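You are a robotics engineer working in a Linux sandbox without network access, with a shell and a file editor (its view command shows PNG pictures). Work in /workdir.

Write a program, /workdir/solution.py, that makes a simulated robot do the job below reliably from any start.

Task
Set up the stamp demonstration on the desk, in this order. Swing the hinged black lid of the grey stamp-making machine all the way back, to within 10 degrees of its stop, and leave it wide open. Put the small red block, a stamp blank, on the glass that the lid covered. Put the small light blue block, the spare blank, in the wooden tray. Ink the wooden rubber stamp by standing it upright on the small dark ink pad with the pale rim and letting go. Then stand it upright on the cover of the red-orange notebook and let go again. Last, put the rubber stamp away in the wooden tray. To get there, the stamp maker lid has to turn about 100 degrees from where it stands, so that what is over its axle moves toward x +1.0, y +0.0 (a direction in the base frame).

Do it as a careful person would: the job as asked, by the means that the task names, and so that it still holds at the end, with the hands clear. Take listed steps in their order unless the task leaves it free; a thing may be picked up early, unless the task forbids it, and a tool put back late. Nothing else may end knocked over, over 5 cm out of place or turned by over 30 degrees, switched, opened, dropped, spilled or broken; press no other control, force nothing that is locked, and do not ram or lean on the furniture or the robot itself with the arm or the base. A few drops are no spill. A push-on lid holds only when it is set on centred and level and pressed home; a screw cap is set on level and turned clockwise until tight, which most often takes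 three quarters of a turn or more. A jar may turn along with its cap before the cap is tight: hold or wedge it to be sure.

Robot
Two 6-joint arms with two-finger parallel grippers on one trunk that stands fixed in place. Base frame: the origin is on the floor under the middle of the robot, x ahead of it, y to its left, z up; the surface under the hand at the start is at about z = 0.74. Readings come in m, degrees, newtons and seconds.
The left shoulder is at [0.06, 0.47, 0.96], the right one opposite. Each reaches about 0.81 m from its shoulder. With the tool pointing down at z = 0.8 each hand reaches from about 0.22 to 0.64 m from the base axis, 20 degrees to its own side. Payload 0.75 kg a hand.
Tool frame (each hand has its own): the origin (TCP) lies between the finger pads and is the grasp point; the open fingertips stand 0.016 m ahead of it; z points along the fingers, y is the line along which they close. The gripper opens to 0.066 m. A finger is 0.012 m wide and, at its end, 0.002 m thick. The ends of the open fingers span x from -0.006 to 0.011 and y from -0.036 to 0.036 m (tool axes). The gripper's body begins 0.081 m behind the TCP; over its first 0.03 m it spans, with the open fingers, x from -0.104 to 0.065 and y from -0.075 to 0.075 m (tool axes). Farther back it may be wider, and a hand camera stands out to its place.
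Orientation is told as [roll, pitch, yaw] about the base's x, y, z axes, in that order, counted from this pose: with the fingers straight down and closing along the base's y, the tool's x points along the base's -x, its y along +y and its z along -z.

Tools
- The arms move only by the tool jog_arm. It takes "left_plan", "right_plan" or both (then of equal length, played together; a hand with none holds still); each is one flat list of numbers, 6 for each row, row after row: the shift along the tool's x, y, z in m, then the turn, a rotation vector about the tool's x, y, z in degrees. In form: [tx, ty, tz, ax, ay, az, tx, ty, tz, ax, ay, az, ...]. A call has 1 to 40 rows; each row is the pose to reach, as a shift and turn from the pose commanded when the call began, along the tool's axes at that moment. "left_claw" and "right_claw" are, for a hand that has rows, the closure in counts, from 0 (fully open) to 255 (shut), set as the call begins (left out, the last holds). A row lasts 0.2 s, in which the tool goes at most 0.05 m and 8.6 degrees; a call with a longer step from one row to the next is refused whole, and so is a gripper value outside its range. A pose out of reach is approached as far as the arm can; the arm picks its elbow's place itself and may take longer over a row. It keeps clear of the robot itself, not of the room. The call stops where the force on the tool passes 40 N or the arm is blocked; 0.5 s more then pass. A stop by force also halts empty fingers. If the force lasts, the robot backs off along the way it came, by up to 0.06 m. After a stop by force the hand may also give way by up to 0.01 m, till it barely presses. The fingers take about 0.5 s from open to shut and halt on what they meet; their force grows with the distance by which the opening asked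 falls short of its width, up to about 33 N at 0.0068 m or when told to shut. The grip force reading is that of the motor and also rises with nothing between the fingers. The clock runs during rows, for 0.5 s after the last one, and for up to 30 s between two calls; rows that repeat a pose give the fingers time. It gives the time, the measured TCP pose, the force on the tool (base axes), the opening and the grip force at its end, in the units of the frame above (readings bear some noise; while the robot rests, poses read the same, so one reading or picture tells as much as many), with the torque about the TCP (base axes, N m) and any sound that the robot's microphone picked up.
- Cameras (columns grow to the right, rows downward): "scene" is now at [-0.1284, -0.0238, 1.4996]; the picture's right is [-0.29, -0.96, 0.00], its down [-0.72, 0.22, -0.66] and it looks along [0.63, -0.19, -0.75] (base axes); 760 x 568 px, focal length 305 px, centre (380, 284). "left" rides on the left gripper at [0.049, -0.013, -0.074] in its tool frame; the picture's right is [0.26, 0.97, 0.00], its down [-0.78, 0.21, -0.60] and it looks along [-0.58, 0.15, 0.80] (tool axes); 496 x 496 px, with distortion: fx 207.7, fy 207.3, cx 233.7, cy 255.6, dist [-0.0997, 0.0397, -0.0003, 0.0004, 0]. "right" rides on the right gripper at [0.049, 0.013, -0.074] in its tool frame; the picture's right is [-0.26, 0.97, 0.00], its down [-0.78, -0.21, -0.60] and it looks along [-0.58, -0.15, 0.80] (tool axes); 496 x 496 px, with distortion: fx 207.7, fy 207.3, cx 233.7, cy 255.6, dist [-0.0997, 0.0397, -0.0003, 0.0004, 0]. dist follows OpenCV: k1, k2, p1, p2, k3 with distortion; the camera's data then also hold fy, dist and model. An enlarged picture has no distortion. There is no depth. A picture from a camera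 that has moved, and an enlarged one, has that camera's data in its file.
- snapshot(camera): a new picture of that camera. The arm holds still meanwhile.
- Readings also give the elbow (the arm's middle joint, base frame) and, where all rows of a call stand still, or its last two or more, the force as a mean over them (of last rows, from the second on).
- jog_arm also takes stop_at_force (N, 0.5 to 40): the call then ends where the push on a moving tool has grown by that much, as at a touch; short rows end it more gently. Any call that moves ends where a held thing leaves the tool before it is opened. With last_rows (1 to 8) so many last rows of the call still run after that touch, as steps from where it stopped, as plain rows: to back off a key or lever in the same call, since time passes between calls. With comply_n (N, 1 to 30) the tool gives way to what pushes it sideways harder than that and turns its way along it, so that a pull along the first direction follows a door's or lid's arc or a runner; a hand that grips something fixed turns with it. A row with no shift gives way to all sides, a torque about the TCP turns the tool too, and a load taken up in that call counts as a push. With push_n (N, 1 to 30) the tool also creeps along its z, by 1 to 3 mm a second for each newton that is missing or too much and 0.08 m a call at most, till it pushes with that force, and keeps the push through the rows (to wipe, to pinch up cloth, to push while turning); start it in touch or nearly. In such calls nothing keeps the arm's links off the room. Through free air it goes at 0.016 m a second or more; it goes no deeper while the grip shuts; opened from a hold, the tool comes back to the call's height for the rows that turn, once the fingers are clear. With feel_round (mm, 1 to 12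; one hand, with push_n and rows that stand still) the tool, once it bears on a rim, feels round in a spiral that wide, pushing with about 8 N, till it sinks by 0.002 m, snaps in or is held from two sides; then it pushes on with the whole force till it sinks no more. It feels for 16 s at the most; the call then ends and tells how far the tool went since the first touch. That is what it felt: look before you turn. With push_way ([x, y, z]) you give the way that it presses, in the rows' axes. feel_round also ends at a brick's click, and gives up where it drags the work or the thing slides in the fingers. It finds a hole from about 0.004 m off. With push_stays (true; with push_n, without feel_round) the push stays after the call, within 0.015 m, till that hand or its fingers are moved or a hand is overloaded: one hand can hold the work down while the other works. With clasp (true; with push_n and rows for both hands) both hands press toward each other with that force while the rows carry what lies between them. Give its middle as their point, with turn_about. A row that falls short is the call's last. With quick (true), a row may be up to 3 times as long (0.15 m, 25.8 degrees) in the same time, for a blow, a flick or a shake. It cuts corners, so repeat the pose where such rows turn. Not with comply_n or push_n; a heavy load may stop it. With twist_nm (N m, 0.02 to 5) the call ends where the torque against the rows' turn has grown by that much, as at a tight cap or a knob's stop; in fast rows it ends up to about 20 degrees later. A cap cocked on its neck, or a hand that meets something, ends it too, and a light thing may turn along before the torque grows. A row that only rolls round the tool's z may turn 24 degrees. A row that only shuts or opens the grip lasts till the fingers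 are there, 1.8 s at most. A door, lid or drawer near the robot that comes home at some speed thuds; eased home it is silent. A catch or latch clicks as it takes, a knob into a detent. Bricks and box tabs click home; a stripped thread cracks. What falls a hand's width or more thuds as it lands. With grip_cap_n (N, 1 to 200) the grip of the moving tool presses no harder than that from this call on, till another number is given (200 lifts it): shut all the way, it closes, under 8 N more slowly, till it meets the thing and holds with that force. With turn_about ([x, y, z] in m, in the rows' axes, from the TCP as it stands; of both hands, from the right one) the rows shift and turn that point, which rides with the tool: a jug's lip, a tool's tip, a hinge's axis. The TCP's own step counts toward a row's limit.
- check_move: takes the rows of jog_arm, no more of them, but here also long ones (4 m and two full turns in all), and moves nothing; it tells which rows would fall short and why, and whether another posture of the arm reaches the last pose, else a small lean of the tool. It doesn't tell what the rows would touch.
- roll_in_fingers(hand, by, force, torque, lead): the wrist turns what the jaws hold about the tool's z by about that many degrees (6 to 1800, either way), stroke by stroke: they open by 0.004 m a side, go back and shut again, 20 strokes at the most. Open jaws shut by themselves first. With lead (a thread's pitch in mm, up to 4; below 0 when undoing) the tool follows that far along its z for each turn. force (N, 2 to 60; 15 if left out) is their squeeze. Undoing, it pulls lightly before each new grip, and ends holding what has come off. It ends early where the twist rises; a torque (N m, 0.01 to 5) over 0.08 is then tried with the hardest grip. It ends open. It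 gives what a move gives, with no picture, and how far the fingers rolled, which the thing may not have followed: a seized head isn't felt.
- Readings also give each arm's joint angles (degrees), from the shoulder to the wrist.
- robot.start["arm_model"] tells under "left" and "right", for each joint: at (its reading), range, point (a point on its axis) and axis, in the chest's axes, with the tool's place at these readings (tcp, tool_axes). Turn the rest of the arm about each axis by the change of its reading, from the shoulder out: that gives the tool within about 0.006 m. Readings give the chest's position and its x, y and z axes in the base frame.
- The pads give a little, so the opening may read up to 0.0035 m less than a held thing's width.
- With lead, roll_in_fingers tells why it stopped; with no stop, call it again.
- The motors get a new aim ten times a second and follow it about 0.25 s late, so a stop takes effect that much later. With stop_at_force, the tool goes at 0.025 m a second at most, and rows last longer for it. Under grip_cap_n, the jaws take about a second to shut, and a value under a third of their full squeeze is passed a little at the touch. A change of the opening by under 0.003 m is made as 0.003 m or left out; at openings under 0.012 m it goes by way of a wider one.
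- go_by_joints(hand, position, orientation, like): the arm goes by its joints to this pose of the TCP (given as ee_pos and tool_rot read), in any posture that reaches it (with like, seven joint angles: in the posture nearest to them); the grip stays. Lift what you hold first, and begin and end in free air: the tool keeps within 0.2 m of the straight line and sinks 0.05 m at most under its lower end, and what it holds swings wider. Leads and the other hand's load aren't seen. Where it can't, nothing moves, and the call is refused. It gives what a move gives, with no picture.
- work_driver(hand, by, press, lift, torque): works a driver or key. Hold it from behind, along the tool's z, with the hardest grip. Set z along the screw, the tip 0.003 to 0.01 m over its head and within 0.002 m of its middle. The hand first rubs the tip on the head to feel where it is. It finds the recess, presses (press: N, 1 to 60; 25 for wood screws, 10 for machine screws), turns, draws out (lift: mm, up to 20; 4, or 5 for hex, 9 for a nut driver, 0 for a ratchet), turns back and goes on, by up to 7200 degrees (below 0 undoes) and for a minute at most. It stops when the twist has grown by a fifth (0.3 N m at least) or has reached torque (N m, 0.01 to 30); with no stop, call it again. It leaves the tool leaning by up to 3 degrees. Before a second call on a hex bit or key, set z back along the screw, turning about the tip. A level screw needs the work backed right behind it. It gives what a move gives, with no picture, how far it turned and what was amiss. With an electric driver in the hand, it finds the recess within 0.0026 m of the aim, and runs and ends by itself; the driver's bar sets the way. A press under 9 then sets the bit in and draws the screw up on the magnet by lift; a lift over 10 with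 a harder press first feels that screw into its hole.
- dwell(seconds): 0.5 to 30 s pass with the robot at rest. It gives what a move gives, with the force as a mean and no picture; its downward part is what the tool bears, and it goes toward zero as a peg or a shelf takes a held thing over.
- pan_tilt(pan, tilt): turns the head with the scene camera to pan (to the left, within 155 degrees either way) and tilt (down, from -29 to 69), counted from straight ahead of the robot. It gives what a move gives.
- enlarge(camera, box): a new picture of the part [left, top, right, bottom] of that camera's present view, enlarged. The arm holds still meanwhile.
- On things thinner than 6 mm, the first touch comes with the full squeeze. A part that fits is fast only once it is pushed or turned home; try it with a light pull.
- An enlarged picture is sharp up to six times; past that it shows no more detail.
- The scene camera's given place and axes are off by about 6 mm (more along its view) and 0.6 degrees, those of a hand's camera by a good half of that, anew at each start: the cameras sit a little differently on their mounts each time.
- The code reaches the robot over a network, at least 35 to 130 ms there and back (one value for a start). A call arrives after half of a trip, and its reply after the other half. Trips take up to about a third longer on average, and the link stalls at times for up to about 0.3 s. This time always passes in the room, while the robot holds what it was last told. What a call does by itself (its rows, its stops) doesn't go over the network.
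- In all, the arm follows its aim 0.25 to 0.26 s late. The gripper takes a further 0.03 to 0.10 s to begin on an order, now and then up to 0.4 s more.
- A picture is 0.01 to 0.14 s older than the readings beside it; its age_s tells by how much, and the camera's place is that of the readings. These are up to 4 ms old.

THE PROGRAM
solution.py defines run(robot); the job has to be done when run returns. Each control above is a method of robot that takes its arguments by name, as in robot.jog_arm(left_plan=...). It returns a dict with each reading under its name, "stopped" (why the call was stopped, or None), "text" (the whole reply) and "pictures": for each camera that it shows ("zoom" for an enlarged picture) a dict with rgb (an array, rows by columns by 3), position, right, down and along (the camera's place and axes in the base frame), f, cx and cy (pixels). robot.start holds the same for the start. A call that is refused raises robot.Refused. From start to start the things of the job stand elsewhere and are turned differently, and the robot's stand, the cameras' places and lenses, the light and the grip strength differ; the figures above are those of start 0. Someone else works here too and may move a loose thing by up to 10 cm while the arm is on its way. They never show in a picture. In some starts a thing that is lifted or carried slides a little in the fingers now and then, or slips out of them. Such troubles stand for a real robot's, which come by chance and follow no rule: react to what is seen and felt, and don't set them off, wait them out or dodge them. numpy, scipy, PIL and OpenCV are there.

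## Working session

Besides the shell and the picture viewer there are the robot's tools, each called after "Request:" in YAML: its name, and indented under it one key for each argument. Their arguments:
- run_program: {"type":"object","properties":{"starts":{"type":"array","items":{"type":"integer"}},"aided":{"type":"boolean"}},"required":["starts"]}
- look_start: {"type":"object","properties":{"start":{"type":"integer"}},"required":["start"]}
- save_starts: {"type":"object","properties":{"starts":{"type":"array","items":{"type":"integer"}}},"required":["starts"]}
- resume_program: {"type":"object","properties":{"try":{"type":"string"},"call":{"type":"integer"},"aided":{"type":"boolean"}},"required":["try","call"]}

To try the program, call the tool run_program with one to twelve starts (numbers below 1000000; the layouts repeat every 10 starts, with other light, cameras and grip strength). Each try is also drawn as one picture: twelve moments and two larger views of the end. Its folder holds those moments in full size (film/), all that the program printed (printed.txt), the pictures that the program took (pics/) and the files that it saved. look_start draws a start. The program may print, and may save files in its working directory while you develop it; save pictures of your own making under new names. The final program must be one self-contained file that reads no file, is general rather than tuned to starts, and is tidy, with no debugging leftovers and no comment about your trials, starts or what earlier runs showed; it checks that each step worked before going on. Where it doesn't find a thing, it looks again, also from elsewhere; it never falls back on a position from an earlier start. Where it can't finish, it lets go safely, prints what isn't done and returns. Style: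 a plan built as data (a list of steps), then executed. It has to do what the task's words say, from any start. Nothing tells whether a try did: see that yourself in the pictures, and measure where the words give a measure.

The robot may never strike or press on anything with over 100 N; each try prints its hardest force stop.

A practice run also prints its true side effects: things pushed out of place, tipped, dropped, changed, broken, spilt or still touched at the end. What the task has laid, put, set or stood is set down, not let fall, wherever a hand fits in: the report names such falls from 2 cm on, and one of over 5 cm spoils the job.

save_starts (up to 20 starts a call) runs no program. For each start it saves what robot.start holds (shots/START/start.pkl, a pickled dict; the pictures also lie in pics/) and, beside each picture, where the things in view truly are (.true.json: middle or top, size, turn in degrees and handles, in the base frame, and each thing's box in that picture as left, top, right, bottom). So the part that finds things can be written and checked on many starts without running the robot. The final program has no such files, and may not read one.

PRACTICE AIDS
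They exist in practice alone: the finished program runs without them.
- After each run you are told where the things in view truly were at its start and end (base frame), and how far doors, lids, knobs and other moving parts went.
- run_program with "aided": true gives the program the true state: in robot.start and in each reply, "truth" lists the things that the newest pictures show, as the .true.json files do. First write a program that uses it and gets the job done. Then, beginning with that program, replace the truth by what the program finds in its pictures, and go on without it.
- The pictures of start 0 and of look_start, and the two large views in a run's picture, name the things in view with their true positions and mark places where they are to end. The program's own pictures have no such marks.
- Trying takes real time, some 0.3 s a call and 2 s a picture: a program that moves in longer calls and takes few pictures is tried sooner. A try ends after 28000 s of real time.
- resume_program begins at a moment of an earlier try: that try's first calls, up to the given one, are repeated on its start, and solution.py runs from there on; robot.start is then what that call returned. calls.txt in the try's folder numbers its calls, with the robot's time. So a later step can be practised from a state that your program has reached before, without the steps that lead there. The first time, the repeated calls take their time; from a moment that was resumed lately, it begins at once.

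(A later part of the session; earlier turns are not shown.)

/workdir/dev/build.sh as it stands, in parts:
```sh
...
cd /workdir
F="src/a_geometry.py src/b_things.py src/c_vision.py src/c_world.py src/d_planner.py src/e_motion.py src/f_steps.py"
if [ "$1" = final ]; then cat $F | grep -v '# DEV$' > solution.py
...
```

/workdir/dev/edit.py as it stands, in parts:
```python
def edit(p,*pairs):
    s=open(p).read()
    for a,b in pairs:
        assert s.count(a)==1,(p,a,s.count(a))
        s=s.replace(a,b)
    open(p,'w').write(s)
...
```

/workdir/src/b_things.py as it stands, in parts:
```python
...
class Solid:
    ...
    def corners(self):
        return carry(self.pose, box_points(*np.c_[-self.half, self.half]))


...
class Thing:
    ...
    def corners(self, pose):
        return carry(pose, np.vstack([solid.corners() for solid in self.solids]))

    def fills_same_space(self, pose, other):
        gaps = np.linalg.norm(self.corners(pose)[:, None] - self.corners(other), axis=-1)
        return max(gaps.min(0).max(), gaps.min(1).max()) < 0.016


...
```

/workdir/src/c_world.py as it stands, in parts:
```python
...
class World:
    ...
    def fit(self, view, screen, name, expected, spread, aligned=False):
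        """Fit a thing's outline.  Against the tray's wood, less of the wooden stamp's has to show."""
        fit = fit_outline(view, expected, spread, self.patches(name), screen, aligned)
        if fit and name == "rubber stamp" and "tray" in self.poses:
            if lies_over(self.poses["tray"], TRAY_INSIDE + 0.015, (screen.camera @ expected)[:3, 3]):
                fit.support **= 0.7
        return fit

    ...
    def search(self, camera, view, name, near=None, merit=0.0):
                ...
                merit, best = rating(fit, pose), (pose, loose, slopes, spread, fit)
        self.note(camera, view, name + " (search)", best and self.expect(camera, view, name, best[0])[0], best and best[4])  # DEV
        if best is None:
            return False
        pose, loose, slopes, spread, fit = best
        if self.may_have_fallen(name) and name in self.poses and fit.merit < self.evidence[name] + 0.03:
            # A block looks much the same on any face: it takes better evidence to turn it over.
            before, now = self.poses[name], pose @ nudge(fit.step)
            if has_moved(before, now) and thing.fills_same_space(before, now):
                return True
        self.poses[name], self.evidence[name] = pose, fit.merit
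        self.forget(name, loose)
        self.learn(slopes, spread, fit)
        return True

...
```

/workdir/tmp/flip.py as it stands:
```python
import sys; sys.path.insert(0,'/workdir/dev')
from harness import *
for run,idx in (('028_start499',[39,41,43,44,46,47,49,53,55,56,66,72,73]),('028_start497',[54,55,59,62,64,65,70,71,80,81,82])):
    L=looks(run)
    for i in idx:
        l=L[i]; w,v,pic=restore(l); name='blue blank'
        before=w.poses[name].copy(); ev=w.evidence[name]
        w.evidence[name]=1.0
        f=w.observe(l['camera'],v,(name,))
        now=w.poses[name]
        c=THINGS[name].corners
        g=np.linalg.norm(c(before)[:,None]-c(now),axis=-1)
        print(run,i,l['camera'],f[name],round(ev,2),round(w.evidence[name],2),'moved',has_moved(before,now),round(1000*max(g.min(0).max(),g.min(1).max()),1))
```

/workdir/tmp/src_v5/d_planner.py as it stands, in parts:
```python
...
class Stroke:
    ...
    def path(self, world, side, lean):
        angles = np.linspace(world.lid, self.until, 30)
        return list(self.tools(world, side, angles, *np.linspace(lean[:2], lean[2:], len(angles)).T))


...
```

```bash
cd /workdir && cat dev/hooks.py | head -90
```

```text
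# ---- DEV hooks: logging only
import pickle as _pk, time as _time, builtins as _bi, os as _os, traceback as _tb, copy as _copy
_f=open('log.txt','w')
def print(*a): _bi.print(*a,file=_f,flush=True)
np.set_printoptions(linewidth=220,suppress=True)
_N={'finished work tray':'tray','rubber stamp':'rubber stamp','ink pad':'ink pad','pocket notebook':'notebook'}
_D=dict(pic=None,truth=None,n=0,lid=None,moves=[],notes=[],log=[])
class _Spy:
    def __init__(s,r): s._r=r; s.start=r.start; s.Refused=r.Refused
    def __getattr__(s,k):
        f=getattr(s._r,k)
        def g(**kw):
            r=f(**kw)
            if r.get('pictures'): _D['pic']=list(r['pictures'].values())[0]; _D['truth']=r.get('truth')
            for t in r.get('truth') or []:
                if t['name']=='stamp maker lid': _D['lid']=t['now']
            for kk,v in r.items():
                if ('sound' in kk or 'hear' in kk) and v: print('      SOUND',kk,v)
            return r
        return g
def _note(self,camera,view,name,expected,fit): _D['notes'].append((name,expected,fit,self.screen(camera,view,name.split(' (')[0])))
World.note=_note
World.truth_lid=lambda s:_D['lid']
_obs=World.observe
def _observe(self,camera,view,wanted=()):
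    _D['notes']=[]; t0=_time.time(); pic=_D['pic']; n=_D['n']; _D['n']+=1
    before={k:_copy.deepcopy(v) for k,v in self.__dict__.items() if k not in('robot','head','readings')}
    before['readings']={k:v for k,v in self.readings.items() if k not in('pictures','text','truth')}
    found=_obs(self,camera,view,wanted)
    ok,jpg=cv2.imencode('.png',pic['rgb'])
    _D['log'].append(dict(cam=camera,wanted=wanted,pic={**pic,'rgb':jpg},before=before,truth=_D['truth']))
    print(f"  [{n}] {camera} {wanted} {_time.time()-t0:.1f}s",' '.join(f"{k[:4]}{'*' if '(s' in k else '~' if '(' in k else ''}:"+('-' if x is None else f'{x.support:.2f}/{x.share:.1f}/{x.surprise:.0f}'+(f'/c{x.clearness:.2f}' if 'ink' in k else '')) for k,e,x,_ in _D['notes']))
    out=[]
    for name in self.poses:
        if not (found.get(name) or name in wanted or name in self.holder): continue
        P=self.pose(name); h={'rubber stamp':0.037,'red blank':0.019,'blue blank':0.019}.get(name,0); c=(P@shift(z=h))[:3,3]
        ts=[t for t in _D['truth'] or [] if _N.get(t['name'])==name or ('blank' in name and 'blank' in t['name'])]
        if ts:
            t=min(ts,key=lambda t:np.linalg.norm(t['centre']-c)); e=(c-t['centre'])*1000
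            if not h: e[2]=(P[2,3]-t['foot_top_z'][0])*1000
            y=(np.degrees(np.arctan2(P[1,0],P[0,0]))-t['yaw']+90)%180-90
            if name in wanted or name in self.holder or np.linalg.norm(e)>5: out.append(f"{name}: true {t['centre']} yaw {t['yaw']} tilt {t['tilt']} foot {t['foot_top_z'][0]} err {np.round(e,1)} {y:.0f} tilt~{np.degrees(np.arccos(np.clip(P[2,2],-1,1))):.0f}")
    for o in out: print('        ',o)
    if 'dist' in pic:
        u=_copy.copy(view); u.centre=u.centre-25; u.valid=np.ones(pic['rgb'].shape[:2],'f4'); im=np.clip(u.straighten(pic['rgb'].astype('f4'),pic),0,255).astype('u1')
    else: im=pic['rgb'].copy()
    for name,exp,fit,screen in _D['notes']:
        if exp is None: continue
        st=fit.step if fit else np.zeros(6); o=Outline.of(view,exp,self.patches(name.split(' (')[0]),screen,st)
        col=(255,255,0) if not fit else (0,255,0) if fit.support>0.55 and fit.surprise<30 else (255,0,255)
        if len(o.points):
            for q in view.pixels(carry(exp@nudge(st),o.points)): cv2.circle(im,(int(q[0]+.5),int(q[1]+.5)),1,col,-1)
    cv2.putText(im,f"{n} {camera} {' '.join(wanted)}",(5,im.shape[0]-10),0,0.6,(255,255,0),2)
    _D['log'][-1]['overlay']=cv2.imencode('.jpg',im,[cv2.IMWRITE_JPEG_QUALITY,88])[1]
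    return found
World.observe=_observe
_lg=World.let_go
def _let_go(self,name):
    P=self.pose(name); _lg(self,name); lv=self.level_under(name,P[:3,3])
    ts=[t for t in _D['truth'] or [] if _N.get(t['name'])==name or ('blank' in name and 'blank' in t['name'])]
    if ts:
        t=min(ts,key=lambda t:np.linalg.norm(t['centre']-P[:3,3]))
        print(f"RELEASE {name[:6]} h{(t['foot_top_z'][0]-lv)*1000:.0f}/{(P[2,3]-lv)*1000:.0f} t{t['tilt']}")
World.let_go=_let_go
def _trace(self,reply,rows):
    rd=self.world.read_tool(self.side); miss=step_between(rows[-1],rd)
    _D['moves'].append(dict(side=self.side,rows=joints_for(self.side,np.array(rows)),q=joints_for(self.side,rd),stopped=reply['stopped'],held=self.world.held_by(self.side),t=reply['time']))
    print(f"      {self.side[0]} t={reply['time']} n={len(rows)} p={np.round(self.tool[:3,3],3)} lag={np.round(rows[-1][:3,:3]@miss[:3]*1000,1)} {np.degrees(np.linalg.norm(miss[3:])):.1f} gap={self.gap} q={np.round(joints_for(self.side,self.tool))}",reply['stopped'] or '')
    for k,v in reply.items():
        if 'out of reach' in k: print('SHORT',k[:5],v)
Arm.trace=_trace
_run=run
def run(robot):
    t0=_time.time()
    try: _run(_Spy(robot))
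    except Exception: print(_tb.format_exc()); _bi.print(_tb.format_exc()[-600:])
    finally:
        _pk.dump(dict(log=_D['log'],moves=_D['moves']),open('log.pkl','wb'))
        _f.close()
        _bi.print('looks',_D['n'],'real %.0fs'%(_time.time()-t0)); _bi.print(' '.join(l.strip()[8:] for l in open('log.txt') if l.startswith('RELEASE'))); _bi.print(''.join(l[:130] for l in open('log.txt') if l[0] not in ' lR' and not l.startswith('done'))[-1000:])
```

```bash
cd /workdir && sed -i "s/l\['camera'\]/l['cam']/g" tmp/flip.py && python3 tmp/flip.py
```

```text
028_start499 39 left True 0.98 1.0 moved False 0.4
028_start499 41 scene True 0.79 1.0 moved False 0.1
028_start499 43 right True 0.97 0.96 moved False 8.4
028_start499 44 right True 0.96 1.0 moved False 0.1
028_start499 46 scene True 0.97 1.0 moved False 0.1
028_start499 47 scene True 0.7 0.87 moved False 11.0
028_start499 49 left True 0.98 1.0 moved False 0.2
028_start499 53 right True 0.97 1.0 moved False 0.1
028_start499 55 scene True 0.97 0.68 moved True 17.8
028_start499 56 scene True 0.68 0.86 moved True 23.2
028_start499 66 left True 0.97 0.76 moved True 16.7
028_start499 72 scene True 0.98 0.68 moved True 27.1
028_start499 73 scene True 0.68 0.86 moved True 28.3
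028_start497 54 left True 0.97 1.0 moved False 0.1
028_start497 55 scene True 0.93 1.0 moved False 0.2
028_start497 59 left True 0.97 1.0 moved False 0.4
028_start497 62 scene True 0.93 1.0 moved False 0.1
028_start497 64 left True 0.98 1.0 moved False 0.0
028_start497 65 scene True 0.99 1.0 moved False 0.2
028_start497 70 left True 0.98 1.0 moved False 0.2
028_start497 71 scene True 0.89 1.0 moved False 0.4
028_start497 80 left True 0.98 0.96 moved False 5.6
028_start497 81 left True 0.96 1.0 moved False 0.1
028_start497 82 scene True 0.95 1.0 moved False 0.4
```

```bash
cd /workdir && python3 - <<'EOF'
import sys; sys.path.insert(0,'dev')
from edit import *
edit('src/b_things.py',
('''    def fills_same_space(self, pose, other):
        gaps = np.linalg.norm(self.corners(pose)[:, None] - self.corners(other), axis=-1)
        return max(gaps.min(0).max(), gaps.min(1).max()) < 0.016
''','''    def difference(self, pose, other):
        """How far the spaces differ that it fills at two poses."""
        gaps = np.linalg.norm(self.corners(pose)[:, None] - self.corners(other), axis=-1)
        return max(gaps.min(0).max(), gaps.min(1).max())
'''))
edit('src/c_world.py',
('''thing.fills_same_space(before, now):''','''thing.difference(before, now) < 0.016 / fit.share:'''))
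EOF
python3 tmp/flip.py | grep True.*True; dev/build.sh drops 1 '{"red blank":0.25,"blue blank":0.35,"rubber stamp":0.3}'; cat dev/build.sh; cat dev/drops.py 2>/dev/null | head -40
```

```text
028_start499 56 scene True 0.68 0.86 moved True 23.2
028_start499 66 left True 0.97 0.76 moved True 16.7
028_start499 73 scene True 0.68 0.86 moved True 28.3
2002 solution.py
#!/bin/bash
cd /workdir
F="src/a_geometry.py src/b_things.py src/c_vision.py src/c_world.py src/d_planner.py src/e_motion.py src/f_steps.py"
if [ "$1" = final ]; then cat $F | grep -v '# DEV$' > solution.py
elif [ "$1" = drops ]; then (cat $F dev/hooks.py; echo "DROPS_MAX,DROPS_P=$2,$3"; cat dev/drops.py) > solution.py
else cat $F dev/hooks.py > solution.py; fi
python3 -m py_compile solution.py && rm -rf __pycache__ && wc -l solution.py

# ---- DEV: provoked drops
_rng=np.random.default_rng(int(abs(_time.time()*1000))%2**31)
_DROP=dict(left=DROPS_MAX)
_follow=Arm.follow
def _dropping(self,tools,pace=0.012):
    held=self.world.held_by(self.side)
    if held and pace>0.02 and _DROP['left']>0 and _rng.random()<DROPS_P.get(held,0) and len(tools)>3:
        _DROP['left']-=1; k=int(_rng.integers(1,len(tools)))
        _follow(self,tools[:k],pace)
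        if _rng.random()<0.7:
            try: _follow(self,line(self.tool,moved(self.tool,0.02*UP)@turn('y',_rng.uniform(-25,25))@turn('x',_rng.uniform(-15,15)),0.01))
            except Trouble: pass
        print('DROP',held,np.round(self.world.pose(held)[:3,3],2))
        r=self.robot.jog_arm(**{f'{self.side}_plan':[0]*18,f'{self.side}_claw':40})
        self.world.readings=r
        self.world.readings=self.robot.jog_arm(**{f'{self.side}_plan':[0]*18,f'{self.side}_claw':255})
        return self.play([self.commanded])
    return _follow(self,tools,pace)
Arm.follow=_dropping
```

Request:
run_program:
  starts: [500,501,502,503,504,505,506,507,508,509]
  aided: true

```text
start 500: the program ran to its end; ended at 357 s after 249 calls; force stops 0; side effects: none; picture: runs/029_start500/film.png
truly, at the start (base frame, m): stamp maker lid middle [0.571, -0.13, 0.872], turned to -0.0 degrees (shut 0.0, open 100.0); self-inking stamp blank middle [0.465, -0.306, 0.759], turned 7.0 degrees; self-inking stamp blank middle [0.641, -0.313, 0.759], turned 49.0 degrees; finished work tray middle [0.531, 0.137, 0.752], turned -152.0 degrees; rubber stamp middle [0.375, -0.398, 0.777], turned -167.0 degrees; ink pad middle [0.31, -0.011, 0.747], turned 114.0 degrees; pocket notebook middle [0.276, -0.224, 0.744], turned -179.0 degrees; flash key of the stamp maker middle [0.48, -0.218, 0.835], slid to -0.0 (shut 0.0, open 0.004); order clipboard middle [0.39, 0.39, 0.744], turned -90.0 degrees
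truly, at the end (base frame, m): stamp maker lid middle [0.659, -0.13, 0.983], turned to 98.6 degrees (shut 0.0, open 100.0); self-inking stamp blank middle [0.584, -0.128, 0.851], turned 168.0 degrees; stamp maker glass top [0.58, -0.13, 0.832], turned -90.0 degrees; self-inking stamp blank middle [0.498, 0.117, 0.764], turned 117.0 degrees; finished work tray middle [0.533, 0.136, 0.752], turned -153.0 degrees; rubber stamp middle [0.567, 0.152, 0.782], turned -163.0 degrees; ink pad middle [0.31, -0.011, 0.747], turned 115.0 degrees; pocket notebook middle [0.276, -0.223, 0.744], turned -179.0 degrees; order clipboard middle [0.39, 0.39, 0.744], turned -90.0 degrees; flash key of the stamp maker middle [0.48, -0.218, 0.835], slid to -0.0 (shut 0.0, open 0.004); invitation sample album middle [0.402, 0.765, 0.762], turned -98.0 degrees
truly, parts that move: stamp maker lid turns from 0 (shut) to 100 (open) degrees: -0 at the start, -0 to 98.6 on the way, 98.6 at the end; flash key of the stamp maker slides from 0 (shut) to 4 (open) mm: -0 at the start, -0 to -0 on the way, -0 at the end; stamp maker power switch turns from -25 (shut) to 25 (open) degrees: -25 at the start, -25 to -25 on the way, -25 at the end
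looks 111 real 688s
red bl h-0/-1 t2 blue b h0/1 t2 blue b h-0/-1 t0 rubber h4/3 t1 rubber h2/1 t1 rubber h0/-1 t2
DROP red blank [ 0.48 -0.28  0.89]
put the red blank on the glass: the red blank slipped out of the fingers

start 501: the program ran to its end; ended at 359 s after 251 calls; force stops 0; side effects: none; picture: runs/029_start501/film.png
truly, at the start (base frame, m): stamp maker lid middle [0.521, -0.08, 0.872], turned to -0.0 degrees (shut 0.0, open 100.0); self-inking stamp blank middle [0.387, -0.251, 0.759], turned 169.0 degrees; self-inking stamp blank middle [0.562, -0.242, 0.759], turned -77.0 degrees; finished work tray middle [0.537, 0.138, 0.752], turned 176.0 degrees; rubber stamp middle [0.304, -0.282, 0.777], turned -23.0 degrees; ink pad middle [0.235, 0.229, 0.747], turned -15.0 degrees; pocket notebook middle [0.301, -0.114, 0.744], turned -31.0 degrees; flash key of the stamp maker middle [0.43, -0.168, 0.835], slid to -0.0 (shut 0.0, open 0.004); order clipboard middle [0.34, 0.44, 0.744], turned -90.0 degrees; stamp maker power switch middle [0.54, 0.012, 0.85], turned to -25.0 degrees (shut -25.0, open 25.0)
truly, at the end (base frame, m): stamp maker lid middle [0.611, -0.08, 0.983], turned to 99.7 degrees (shut 0.0, open 100.0); self-inking stamp blank middle [0.529, -0.079, 0.851], turned 0.0 degrees; stamp maker glass top [0.53, -0.08, 0.832], turned -90.0 degrees; self-inking stamp blank middle [0.498, 0.14, 0.764], turned -95.0 degrees; finished work tray middle [0.537, 0.138, 0.752], turned 176.0 degrees; rubber stamp middle [0.567, 0.135, 0.782], turned 6.0 degrees; ink pad middle [0.236, 0.228, 0.747], turned -15.0 degrees; pocket notebook middle [0.301, -0.113, 0.744], turned -31.0 degrees; order clipboard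 middle [0.34, 0.44, 0.744], turned -90.0 degrees; flash key of the stamp maker middle [0.43, -0.168, 0.835], slid to -0.0 (shut 0.0, open 0.004)
truly, parts that move: stamp maker lid turns from 0 (shut) to 100 (open) degrees: -0 at the start, -0 to 99.7 on the way, 99.7 at the end; flash key of the stamp maker slides from 0 (shut) to 4 (open) mm: -0 at the start, -0 to -0 on the way, -0 at the end; stamp maker power switch turns from -25 (shut) to 25 (open) degrees: -25 at the start, -25 to -25 on the way, -25 at the end
looks 116 real 744s
red bl h-0/0 t2 blue b h0/1 t1 blue b h-1/0 t2 rubber h0/-1 t0 rubber h1/3 t0 rubber h1/1 t0 rubber h1/1 t2

start 502: the program ran to its end; ended at 284 s after 145 calls; force stops 0; side effects: stamp blank was dropped, not set down; picture: runs/029_start502/film.png
truly, at the start (base frame, m): stamp maker lid middle [0.571, -0.08, 0.872], turned to -0.0 degrees (shut 0.0, open 100.0); self-inking stamp blank middle [0.597, -0.251, 0.759], turned 104.0 degrees; self-inking stamp blank middle [0.702, -0.328, 0.759], turned -106.0 degrees; finished work tray middle [0.521, 0.149, 0.752], turned 34.0 degrees; rubber stamp middle [0.42, -0.266, 0.777], turned 179.0 degrees; ink pad middle [0.352, 0.031, 0.747], turned -73.0 degrees; pocket notebook middle [0.265, -0.134, 0.744], turned 44.0 degrees; flash key of the stamp maker middle [0.48, -0.168, 0.835], slid to -0.0 (shut 0.0, open 0.004); order clipboard middle [0.39, 0.44, 0.744], turned -90.0 degrees
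truly, at the end (base frame, m): stamp maker lid middle [0.654, -0.08, 0.983], turned to 95.6 degrees (shut 0.0, open 100.0); self-inking stamp blank middle [0.583, -0.079, 0.851], turned 0.0 degrees; stamp maker glass top [0.58, -0.08, 0.832], turned -90.0 degrees; self-inking stamp blank middle [0.525, -0.078, 0.848], turned -90.0 degrees; finished work tray middle [0.521, 0.149, 0.752], turned 34.0 degrees; rubber stamp middle [0.42, -0.266, 0.777], turned 179.0 degrees; ink pad middle [0.352, 0.031, 0.747], turned -73.0 degrees; pocket notebook middle [0.265, -0.134, 0.744], turned 44.0 degrees; order clipboard middle [0.39, 0.44, 0.744], turned -90.0 degrees; flash key of the stamp maker middle [0.48, -0.168, 0.835], slid to -0.0 (shut 0.0, open 0.004)
truly, parts that move: stamp maker lid turns from 0 (shut) to 100 (open) degrees: -0 at the start, -0 to 95.6 on the way, 95.6 at the end; flash key of the stamp maker slides from 0 (shut) to 4 (open) mm: -0 at the start, -0 to -0 on the way, -0 at the end; stamp maker power switch turns from -25 (shut) to 25 (open) degrees: -25 at the start, -25 to -25 on the way, -25 at the end
looks 72 real 508s
red bl h-0/-1 t1
DROP blue blank [ 0.48 -0.08  0.92]
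put the blue blank in the tray: the blue blank slipped out of the fingers
put the blue blank in the tray: no arm can take the blue blank there
put the blue blank in the tray: no arm can take the blue blank there
put the blue blank in the tray: no arm can take the blue blank there
put the blue blank in the tray: no arm can take the blue blank there
put the blue blank in the tray: no arm can take the blue blank there
put the blue blank in the tray: no arm can take the blue blank there
put the blue blank in the tray: no arm can take the blue blank there
put the blue blank in the tray: no arm can take the blue blank there
put the blue blank in the tray: no arm can take the blue blank there
not done: put the blue blank in the tray
not done: put the rubber stamp on the ink pad
not done: put the rubber stamp on the notebook
not done: put the rubber stamp in the tray

start 503: the program ran to its end; ended at 421 s after 248 calls; force stops 0; side effects: none; picture: runs/029_start503/film.png
truly, at the start (base frame, m): stamp maker lid middle [0.521, -0.08, 0.872], turned to -0.0 degrees (shut 0.0, open 100.0); self-inking stamp blank middle [0.46, -0.319, 0.759], turned 108.0 degrees; self-inking stamp blank middle [0.617, -0.315, 0.759], turned 7.0 degrees; finished work tray middle [0.56, 0.21, 0.752], turned 93.0 degrees; rubber stamp middle [0.387, -0.354, 0.777], turned -127.0 degrees; ink pad middle [0.219, 0.068, 0.747], turned 103.0 degrees; pocket notebook middle [0.227, -0.146, 0.744], turned -19.0 degrees; flash key of the stamp maker middle [0.43, -0.168, 0.835], slid to -0.0 (shut 0.0, open 0.004); order clipboard middle [0.34, 0.44, 0.744], turned -90.0 degrees
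truly, at the end (base frame, m): stamp maker lid middle [0.61, -0.08, 0.983], turned to 99.1 degrees (shut 0.0, open 100.0); self-inking stamp blank middle [0.533, -0.078, 0.851], turned 179.0 degrees; stamp maker glass top [0.53, -0.08, 0.832], turned -90.0 degrees; self-inking stamp blank middle [0.562, 0.242, 0.764], turned -176.0 degrees; finished work tray middle [0.561, 0.207, 0.752], turned 93.0 degrees; rubber stamp middle [0.554, 0.168, 0.782], turned -87.0 degrees; ink pad middle [0.219, 0.067, 0.747], turned 103.0 degrees; pocket notebook middle [0.227, -0.146, 0.744], turned -19.0 degrees; order clipboard middle [0.34, 0.44, 0.744], turned -90.0 degrees; flash key of the stamp maker middle [0.43, -0.168, 0.835], slid to -0.0 (shut 0.0, open 0.004); stamp offer sign middle [0.76, 0.402, 1.05], turned -78.0 degrees
truly, parts that move: stamp maker lid turns from 0 (shut) to 100 (open) degrees: -0 at the start, -0 to 99.1 on the way, 99.1 at the end; flash key of the stamp maker slides from 0 (shut) to 4 (open) mm: -0 at the start, -0 to -0 on the way, -0 at the end; stamp maker power switch turns from -25 (shut) to 25 (open) degrees: -25 at the start, -25 to -25 on the way, -25 at the end
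looks 113 real 837s
red bl h-0/1 t2 blue b h2/26 t0 rubber h3/-1 t1 rubber h1/-2 t4 rubber h0/-0 t1 rubber h-1/-1 t6
DROP blue blank [ 0.28 -0.04  0.87]
put the blue blank in the tray: the blue blank slipped out of the fingers

start 504: the program ran to its end; ended at 377 s after 255 calls; force stops 0; side effects: none; picture: runs/029_start504/film.png
truly, at the start (base frame, m): stamp maker lid middle [0.571, -0.13, 0.872], turned to -0.0 degrees (shut 0.0, open 100.0); self-inking stamp blank middle [0.518, -0.432, 0.759], turned 162.0 degrees; self-inking stamp blank middle [0.651, -0.359, 0.759], turned 82.0 degrees; finished work tray middle [0.567, 0.144, 0.752], turned 7.0 degrees; rubber stamp middle [0.423, -0.454, 0.777], turned -162.0 degrees; ink pad middle [0.343, -0.048, 0.747], turned -136.0 degrees; pocket notebook middle [0.287, -0.187, 0.744], turned 115.0 degrees; flash key of the stamp maker middle [0.48, -0.218, 0.835], slid to -0.0 (shut 0.0, open 0.004); order clipboard middle [0.39, 0.39, 0.744], turned -90.0 degrees
truly, at the end (base frame, m): stamp maker lid middle [0.661, -0.13, 0.983], turned to 100.0 degrees (shut 0.0, open 100.0); self-inking stamp blank middle [0.583, -0.126, 0.851], turned 0.0 degrees; stamp maker glass top [0.58, -0.13, 0.832], turned -90.0 degrees; self-inking stamp blank middle [0.529, 0.136, 0.764], turned 97.0 degrees; finished work tray middle [0.57, 0.143, 0.752], turned 7.0 degrees; rubber stamp middle [0.612, 0.148, 0.782], turned -164.0 degrees; ink pad middle [0.343, -0.047, 0.747], turned -136.0 degrees; pocket notebook middle [0.287, -0.187, 0.744], turned 115.0 degrees; order clipboard middle [0.39, 0.39, 0.744], turned -90.0 degrees; flash key of the stamp maker middle [0.48, -0.218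, 0.835], slid to -0.0 (shut 0.0, open 0.004); invitation sample album middle [0.402, 0.765, 0.762], turned -98.0 degrees
truly, parts that move: stamp maker lid turns from 0 (shut) to 100 (open) degrees: -0 at the start, -0 to 100 on the way, 100 at the end; flash key of the stamp maker slides from 0 (shut) to 4 (open) mm: -0 at the start, -0 to -0 on the way, -0 at the end; stamp maker power switch turns from -25 (shut) to 25 (open) degrees: -25 at the start, -25 to -25 on the way, -25 at the end
looks 115 real 713s
red bl h-0/-1 t4 blue b h0/1 t6 blue b h0/0 t1 rubber h2/2 t2 rubber h2/1 t2 rubber h1/1 t3
DROP blue blank [ 0.63 -0.35  0.84]
put the blue blank in the tray: the blue blank slipped out of the fingers
put the blue blank in the tray: the blue blank has been moved

start 505: the program ran to its end; ended at 468 s after 253 calls; force stops 0; side effects: none; picture: runs/029_start505/film.png
truly, at the start (base frame, m): stamp maker lid middle [0.571, -0.08, 0.872], turned to -0.0 degrees (shut 0.0, open 100.0); self-inking stamp blank middle [0.631, -0.289, 0.759], turned 171.0 degrees; self-inking stamp blank middle [0.673, -0.372, 0.759], turned -134.0 degrees; finished work tray middle [0.515, 0.129, 0.752], turned -163.0 degrees; rubber stamp middle [0.426, -0.341, 0.777], turned -152.0 degrees; ink pad middle [0.229, 0.086, 0.747], turned 102.0 degrees; pocket notebook middle [0.337, -0.094, 0.744], turned 132.0 degrees; flash key of the stamp maker middle [0.48, -0.168, 0.835], slid to -0.0 (shut 0.0, open 0.004); order clipboard middle [0.39, 0.44, 0.744], turned -90.0 degrees
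truly, at the end (base frame, m): stamp maker lid middle [0.658, -0.08, 0.983], turned to 97.7 degrees (shut 0.0, open 100.0); self-inking stamp blank middle [0.58, -0.08, 0.851], turned -179.0 degrees; stamp maker glass top [0.58, -0.08, 0.832], turned -90.0 degrees; self-inking stamp blank middle [0.481, 0.116, 0.764], turned -72.0 degrees; finished work tray middle [0.517, 0.128, 0.752], turned -163.0 degrees; rubber stamp middle [0.557, 0.139, 0.782], turned -163.0 degrees; ink pad middle [0.229, 0.086, 0.747], turned 102.0 degrees; pocket notebook middle [0.338, -0.093, 0.744], turned 132.0 degrees; order clipboard middle [0.39, 0.44, 0.744], turned -90.0 degrees; flash key of the stamp maker middle [0.48, -0.168, 0.835], slid to -0.0 (shut 0.0, open 0.004)
truly, parts that move: stamp maker lid turns from 0 (shut) to 100 (open) degrees: -0 at the start, -0 to 97.7 on the way, 97.7 at the end; flash key of the stamp maker slides from 0 (shut) to 4 (open) mm: -0 at the start, -0 to -0 on the way, -0 at the end; stamp maker power switch turns from -25 (shut) to 25 (open) degrees: -25 at the start, -25 to -25 on the way, -25 at the end
looks 114 real 938s
red bl h-0/1 t4 blue b h0/3 t1 blue b h-0/-1 t1 rubber h0/3 t4 rubber h2/2 t0 rubber h0/2 t3
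DROP blue blank [0.35 0.08 0.8 ]
put the blue blank in the tray: the blue blank slipped out of the fingers

start 506: the program ran to its end; ended at 398 s after 284 calls; force stops 0; side effects: none; picture: runs/029_start506/film.png
truly, at the start (base frame, m): stamp maker lid middle [0.571, -0.13, 0.872], turned to -0.0 degrees (shut 0.0, open 100.0); self-inking stamp blank middle [0.45, -0.461, 0.759], turned 47.0 degrees; self-inking stamp blank middle [0.638, -0.461, 0.759], turned -45.0 degrees; finished work tray middle [0.532, 0.189, 0.752], turned 4.0 degrees; rubber stamp middle [0.426, -0.327, 0.777], turned -118.0 degrees; ink pad middle [0.383, -0.051, 0.747], turned 153.0 degrees; pocket notebook middle [0.274, -0.268, 0.744], turned -68.0 degrees; flash key of the stamp maker middle [0.48, -0.218, 0.835], slid to -0.0 (shut 0.0, open 0.004); order clipboard middle [0.39, 0.39, 0.744], turned -90.0 degrees
truly, at the end (base frame, m): stamp maker lid middle [0.658, -0.13, 0.983], turned to 97.9 degrees (shut 0.0, open 100.0); self-inking stamp blank middle [0.579, -0.13, 0.851], turned 180.0 degrees; stamp maker glass top [0.58, -0.13, 0.832], turned -90.0 degrees; self-inking stamp blank middle [0.493, 0.186, 0.764], turned 94.0 degrees; finished work tray middle [0.533, 0.189, 0.752], turned 4.0 degrees; rubber stamp middle [0.571, 0.192, 0.782], turned 4.0 degrees; ink pad middle [0.383, -0.051, 0.747], turned 153.0 degrees; pocket notebook middle [0.274, -0.268, 0.744], turned -68.0 degrees; order clipboard middle [0.39, 0.39, 0.744], turned -90.0 degrees; flash key of the stamp maker middle [0.48, -0.218, 0.835], slid to -0.0 (shut 0.0, open 0.004); invitation sample album middle [0.402, 0.765, 0.762], turned -98.0 degrees
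truly, parts that move: stamp maker lid turns from 0 (shut) to 100 (open) degrees: -0 at the start, -0 to 97.9 on the way, 97.9 at the end; flash key of the stamp maker slides from 0 (shut) to 4 (open) mm: -0 at the start, -0 to -0 on the way, -0 at the end; stamp maker power switch turns from -25 (shut) to 25 (open) degrees: -25 at the start, -25 to -25 on the way, -25 at the end
looks 128 real 834s
red bl h-0/-0 t3 blue b h0/0 t1 blue b h-0/1 t2 rubber h2/2 t1 rubber h-0/1 t2 rubber h0/-1 t3 rubber h-1/-2 t1
DROP blue blank [0.4  0.11 0.83]
put the blue blank in the tray: the blue blank slipped out of the fingers

start 507: the program ran to its end; ended at 381 s after 260 calls; force stops 0; side effects: none; picture: runs/029_start507/film.png
truly, at the start (base frame, m): stamp maker lid middle [0.571, -0.13, 0.872], turned to -0.0 degrees (shut 0.0, open 100.0); self-inking stamp blank middle [0.477, -0.441, 0.759], turned 43.0 degrees; self-inking stamp blank middle [0.487, -0.297, 0.759], turned 51.0 degrees; finished work tray middle [0.504, 0.116, 0.752], turned -19.0 degrees; rubber stamp middle [0.36, -0.369, 0.777], turned -6.0 degrees; ink pad middle [0.25, 0.142, 0.747], turned -87.0 degrees; pocket notebook middle [0.283, -0.21, 0.744], turned -90.0 degrees; flash key of the stamp maker middle [0.48, -0.218, 0.835], slid to -0.0 (shut 0.0, open 0.004); order clipboard middle [0.39, 0.39, 0.744], turned -90.0 degrees
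truly, at the end (base frame, m): stamp maker lid middle [0.661, -0.13, 0.983], turned to 99.9 degrees (shut 0.0, open 100.0); self-inking stamp blank middle [0.58, -0.129, 0.849], turned -21.0 degrees; stamp maker glass top [0.58, -0.13, 0.832], turned -90.0 degrees; self-inking stamp blank middle [0.467, 0.128, 0.764], turned 71.0 degrees; finished work tray middle [0.504, 0.116, 0.752], turned -19.0 degrees; rubber stamp middle [0.544, 0.101, 0.782], turned -9.0 degrees; ink pad middle [0.251, 0.146, 0.747], turned -88.0 degrees; pocket notebook middle [0.283, -0.21, 0.744], turned -90.0 degrees; order clipboard middle [0.39, 0.39, 0.744], turned -90.0 degrees; flash key of the stamp maker middle [0.48, -0.218, 0.835], slid to -0.0 (shut 0.0, open 0.004); invitation sample album middle [0.402, 0.765, 0.762], turned -98.0 degrees
truly, parts that move: stamp maker lid turns from 0 (shut) to 100 (open) degrees: -0 at the start, -0 to 99.9 on the way, 99.9 at the end; flash key of the stamp maker slides from 0 (shut) to 4 (open) mm: -0 at the start, -0 to -0 on the way, -0 at the end; stamp maker power switch turns from -25 (shut) to 25 (open) degrees: -25 at the start, -25 to -25 on the way, -25 at the end
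looks 118 real 786s
red bl h-0/16 t90 blue b h0/-2 t0 blue b h0/-0 t1 rubber h5/4 t1 rubber h2/2 t1 rubber h0/-1 t1
DROP red blank [ 0.5  -0.25  0.9 ]
put the red blank on the glass: the red blank slipped out of the fingers

start 508: the program ran to its end; ended at 323 s after 195 calls; force stops 0; side effects: stamp tipped; stamp was dropped, not set down; picture: runs/029_start508/film.png
truly, at the start (base frame, m): stamp maker lid middle [0.571, -0.13, 0.872], turned to -0.0 degrees (shut 0.0, open 100.0); self-inking stamp blank middle [0.483, -0.287, 0.759], turned -41.0 degrees; self-inking stamp blank middle [0.622, -0.457, 0.759], turned 152.0 degrees; finished work tray middle [0.521, 0.121, 0.752], turned 176.0 degrees; rubber stamp middle [0.379, -0.344, 0.777], turned -115.0 degrees; ink pad middle [0.283, 0.08, 0.747], turned 150.0 degrees; pocket notebook middle [0.338, -0.175, 0.744], turned -84.0 degrees; flash key of the stamp maker middle [0.48, -0.218, 0.835], slid to -0.0 (shut 0.0, open 0.004); order clipboard middle [0.39, 0.39, 0.744], turned -90.0 degrees
truly, at the end (base frame, m): stamp maker lid middle [0.657, -0.13, 0.983], turned to 97.1 degrees (shut 0.0, open 100.0); self-inking stamp blank middle [0.581, -0.128, 0.851], turned 179.0 degrees; stamp maker glass top [0.58, -0.13, 0.832], turned -90.0 degrees; self-inking stamp blank middle [0.48, 0.124, 0.764], turned -94.0 degrees; finished work tray middle [0.521, 0.121, 0.752], turned 176.0 degrees; rubber stamp middle [0.224, -0.042, 0.756], turned -24.0 degrees; ink pad middle [0.283, 0.08, 0.747], turned 150.0 degrees; pocket notebook middle [0.338, -0.175, 0.744], turned -84.0 degrees; order clipboard middle [0.39, 0.39, 0.744], turned -90.0 degrees; flash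 key of the stamp maker middle [0.48, -0.218, 0.835], slid to -0.0 (shut 0.0, open 0.004); invitation sample album middle [0.402, 0.765, 0.762], turned -98.0 degrees
truly, parts that move: stamp maker lid turns from 0 (shut) to 100 (open) degrees: -0 at the start, -0 to 97.1 on the way, 97.1 at the end; flash key of the stamp maker slides from 0 (shut) to 4 (open) mm: -0 at the start, -0 to -0 on the way, -0 at the end; stamp maker power switch turns from -25 (shut) to 25 (open) degrees: -25 at the start, -25 to -25 on the way, -25 at the end
looks 94 real 653s
red bl h-0/-1 t1 blue b h0/0 t1 blue b h-0/1 t1
DROP rubber stamp [0.26 0.03 0.82]
put the rubber stamp on the ink pad: the rubber stamp slipped out of the fingers
put the rubber stamp on the ink pad: no arm can take the rubber stamp there
put the rubber stamp on the ink pad: no arm can take the rubber stamp there
put the rubber stamp on the ink pad: no arm can take the rubber stamp there
put the rubber stamp on the ink pad: no arm can take the rubber stamp there
put the rubber stamp on the ink pad: no arm can take the rubber stamp there
put the rubber stamp on the ink pad: no arm can take the rubber stamp there
put the rubber stamp on the ink pad: no arm can take the rubber stamp there
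put the rubber stamp on the ink pad: no arm can take the rubber stamp there
put the rubber stamp on the ink pad: no arm can take the rubber stamp there
not done: put the rubber stamp on the ink pad
not done: put the rubber stamp on the notebook
not done: put the rubber stamp in the tray

start 509: the program ran to its end; ended at 436 s after 282 calls; force stops 0; side effects: none; picture: runs/029_start509/film.png
truly, at the start (base frame, m): stamp maker lid middle [0.521, -0.08, 0.872], turned to -0.0 degrees (shut 0.0, open 100.0); self-inking stamp blank middle [0.481, -0.236, 0.759], turned -134.0 degrees; self-inking stamp blank middle [0.712, -0.305, 0.759], turned 70.0 degrees; finished work tray middle [0.513, 0.16, 0.752], turned 96.0 degrees; rubber stamp middle [0.399, -0.277, 0.777], turned -41.0 degrees; ink pad middle [0.322, 0.165, 0.747], turned 70.0 degrees; pocket notebook middle [0.285, -0.113, 0.744], turned -175.0 degrees; flash key of the stamp maker middle [0.43, -0.168, 0.835], slid to -0.0 (shut 0.0, open 0.004); order clipboard middle [0.34, 0.44, 0.744], turned -90.0 degrees; stamp maker power switch middle [0.54, 0.012, 0.85], turned to -25.0 degrees (shut -25.0, open 25.0)
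truly, at the end (base frame, m): stamp maker lid middle [0.604, -0.08, 0.983], turned to 95.3 degrees (shut 0.0, open 100.0); self-inking stamp blank middle [0.529, -0.079, 0.851], turned -177.0 degrees; stamp maker glass top [0.53, -0.08, 0.832], turned -90.0 degrees; self-inking stamp blank middle [0.509, 0.199, 0.764], turned -174.0 degrees; finished work tray middle [0.513, 0.16, 0.752], turned 96.0 degrees; rubber stamp middle [0.518, 0.119, 0.782], turned -94.0 degrees; ink pad middle [0.321, 0.166, 0.747], turned 70.0 degrees; pocket notebook middle [0.285, -0.113, 0.744], turned -175.0 degrees; order clipboard middle [0.34, 0.44, 0.744], turned -90.0 degrees; flash key of the stamp maker middle [0.43, -0.168, 0.835], slid to -0.0 (shut 0.0, open 0.004); stamp offer sign middle [0.76, 0.402, 1.05], turned -78.0 degrees
truly, parts that move: stamp maker lid turns from 0 (shut) to 100 (open) degrees: -0 at the start, -0 to 95.4 on the way, 95.3 at the end; flash key of the stamp maker slides from 0 (shut) to 4 (open) mm: -0 at the start, -0 to -0 on the way, -0 at the end; stamp maker power switch turns from -25 (shut) to 25 (open) degrees: -25 at the start, -25 to -25 on the way, -25 at the end
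looks 127 real 848s
red bl h-0/-0 t2 blue b h0/3 t1 blue b h-0/1 t2 rubber h0/-1 t1 rubber h2/3 t1 rubber h2/0 t0 rubber h0/1 t4
DROP rubber stamp [ 0.34 -0.19  0.8 ]
put the rubber stamp on the ink pad: the rubber stamp slipped out of the fingers
```

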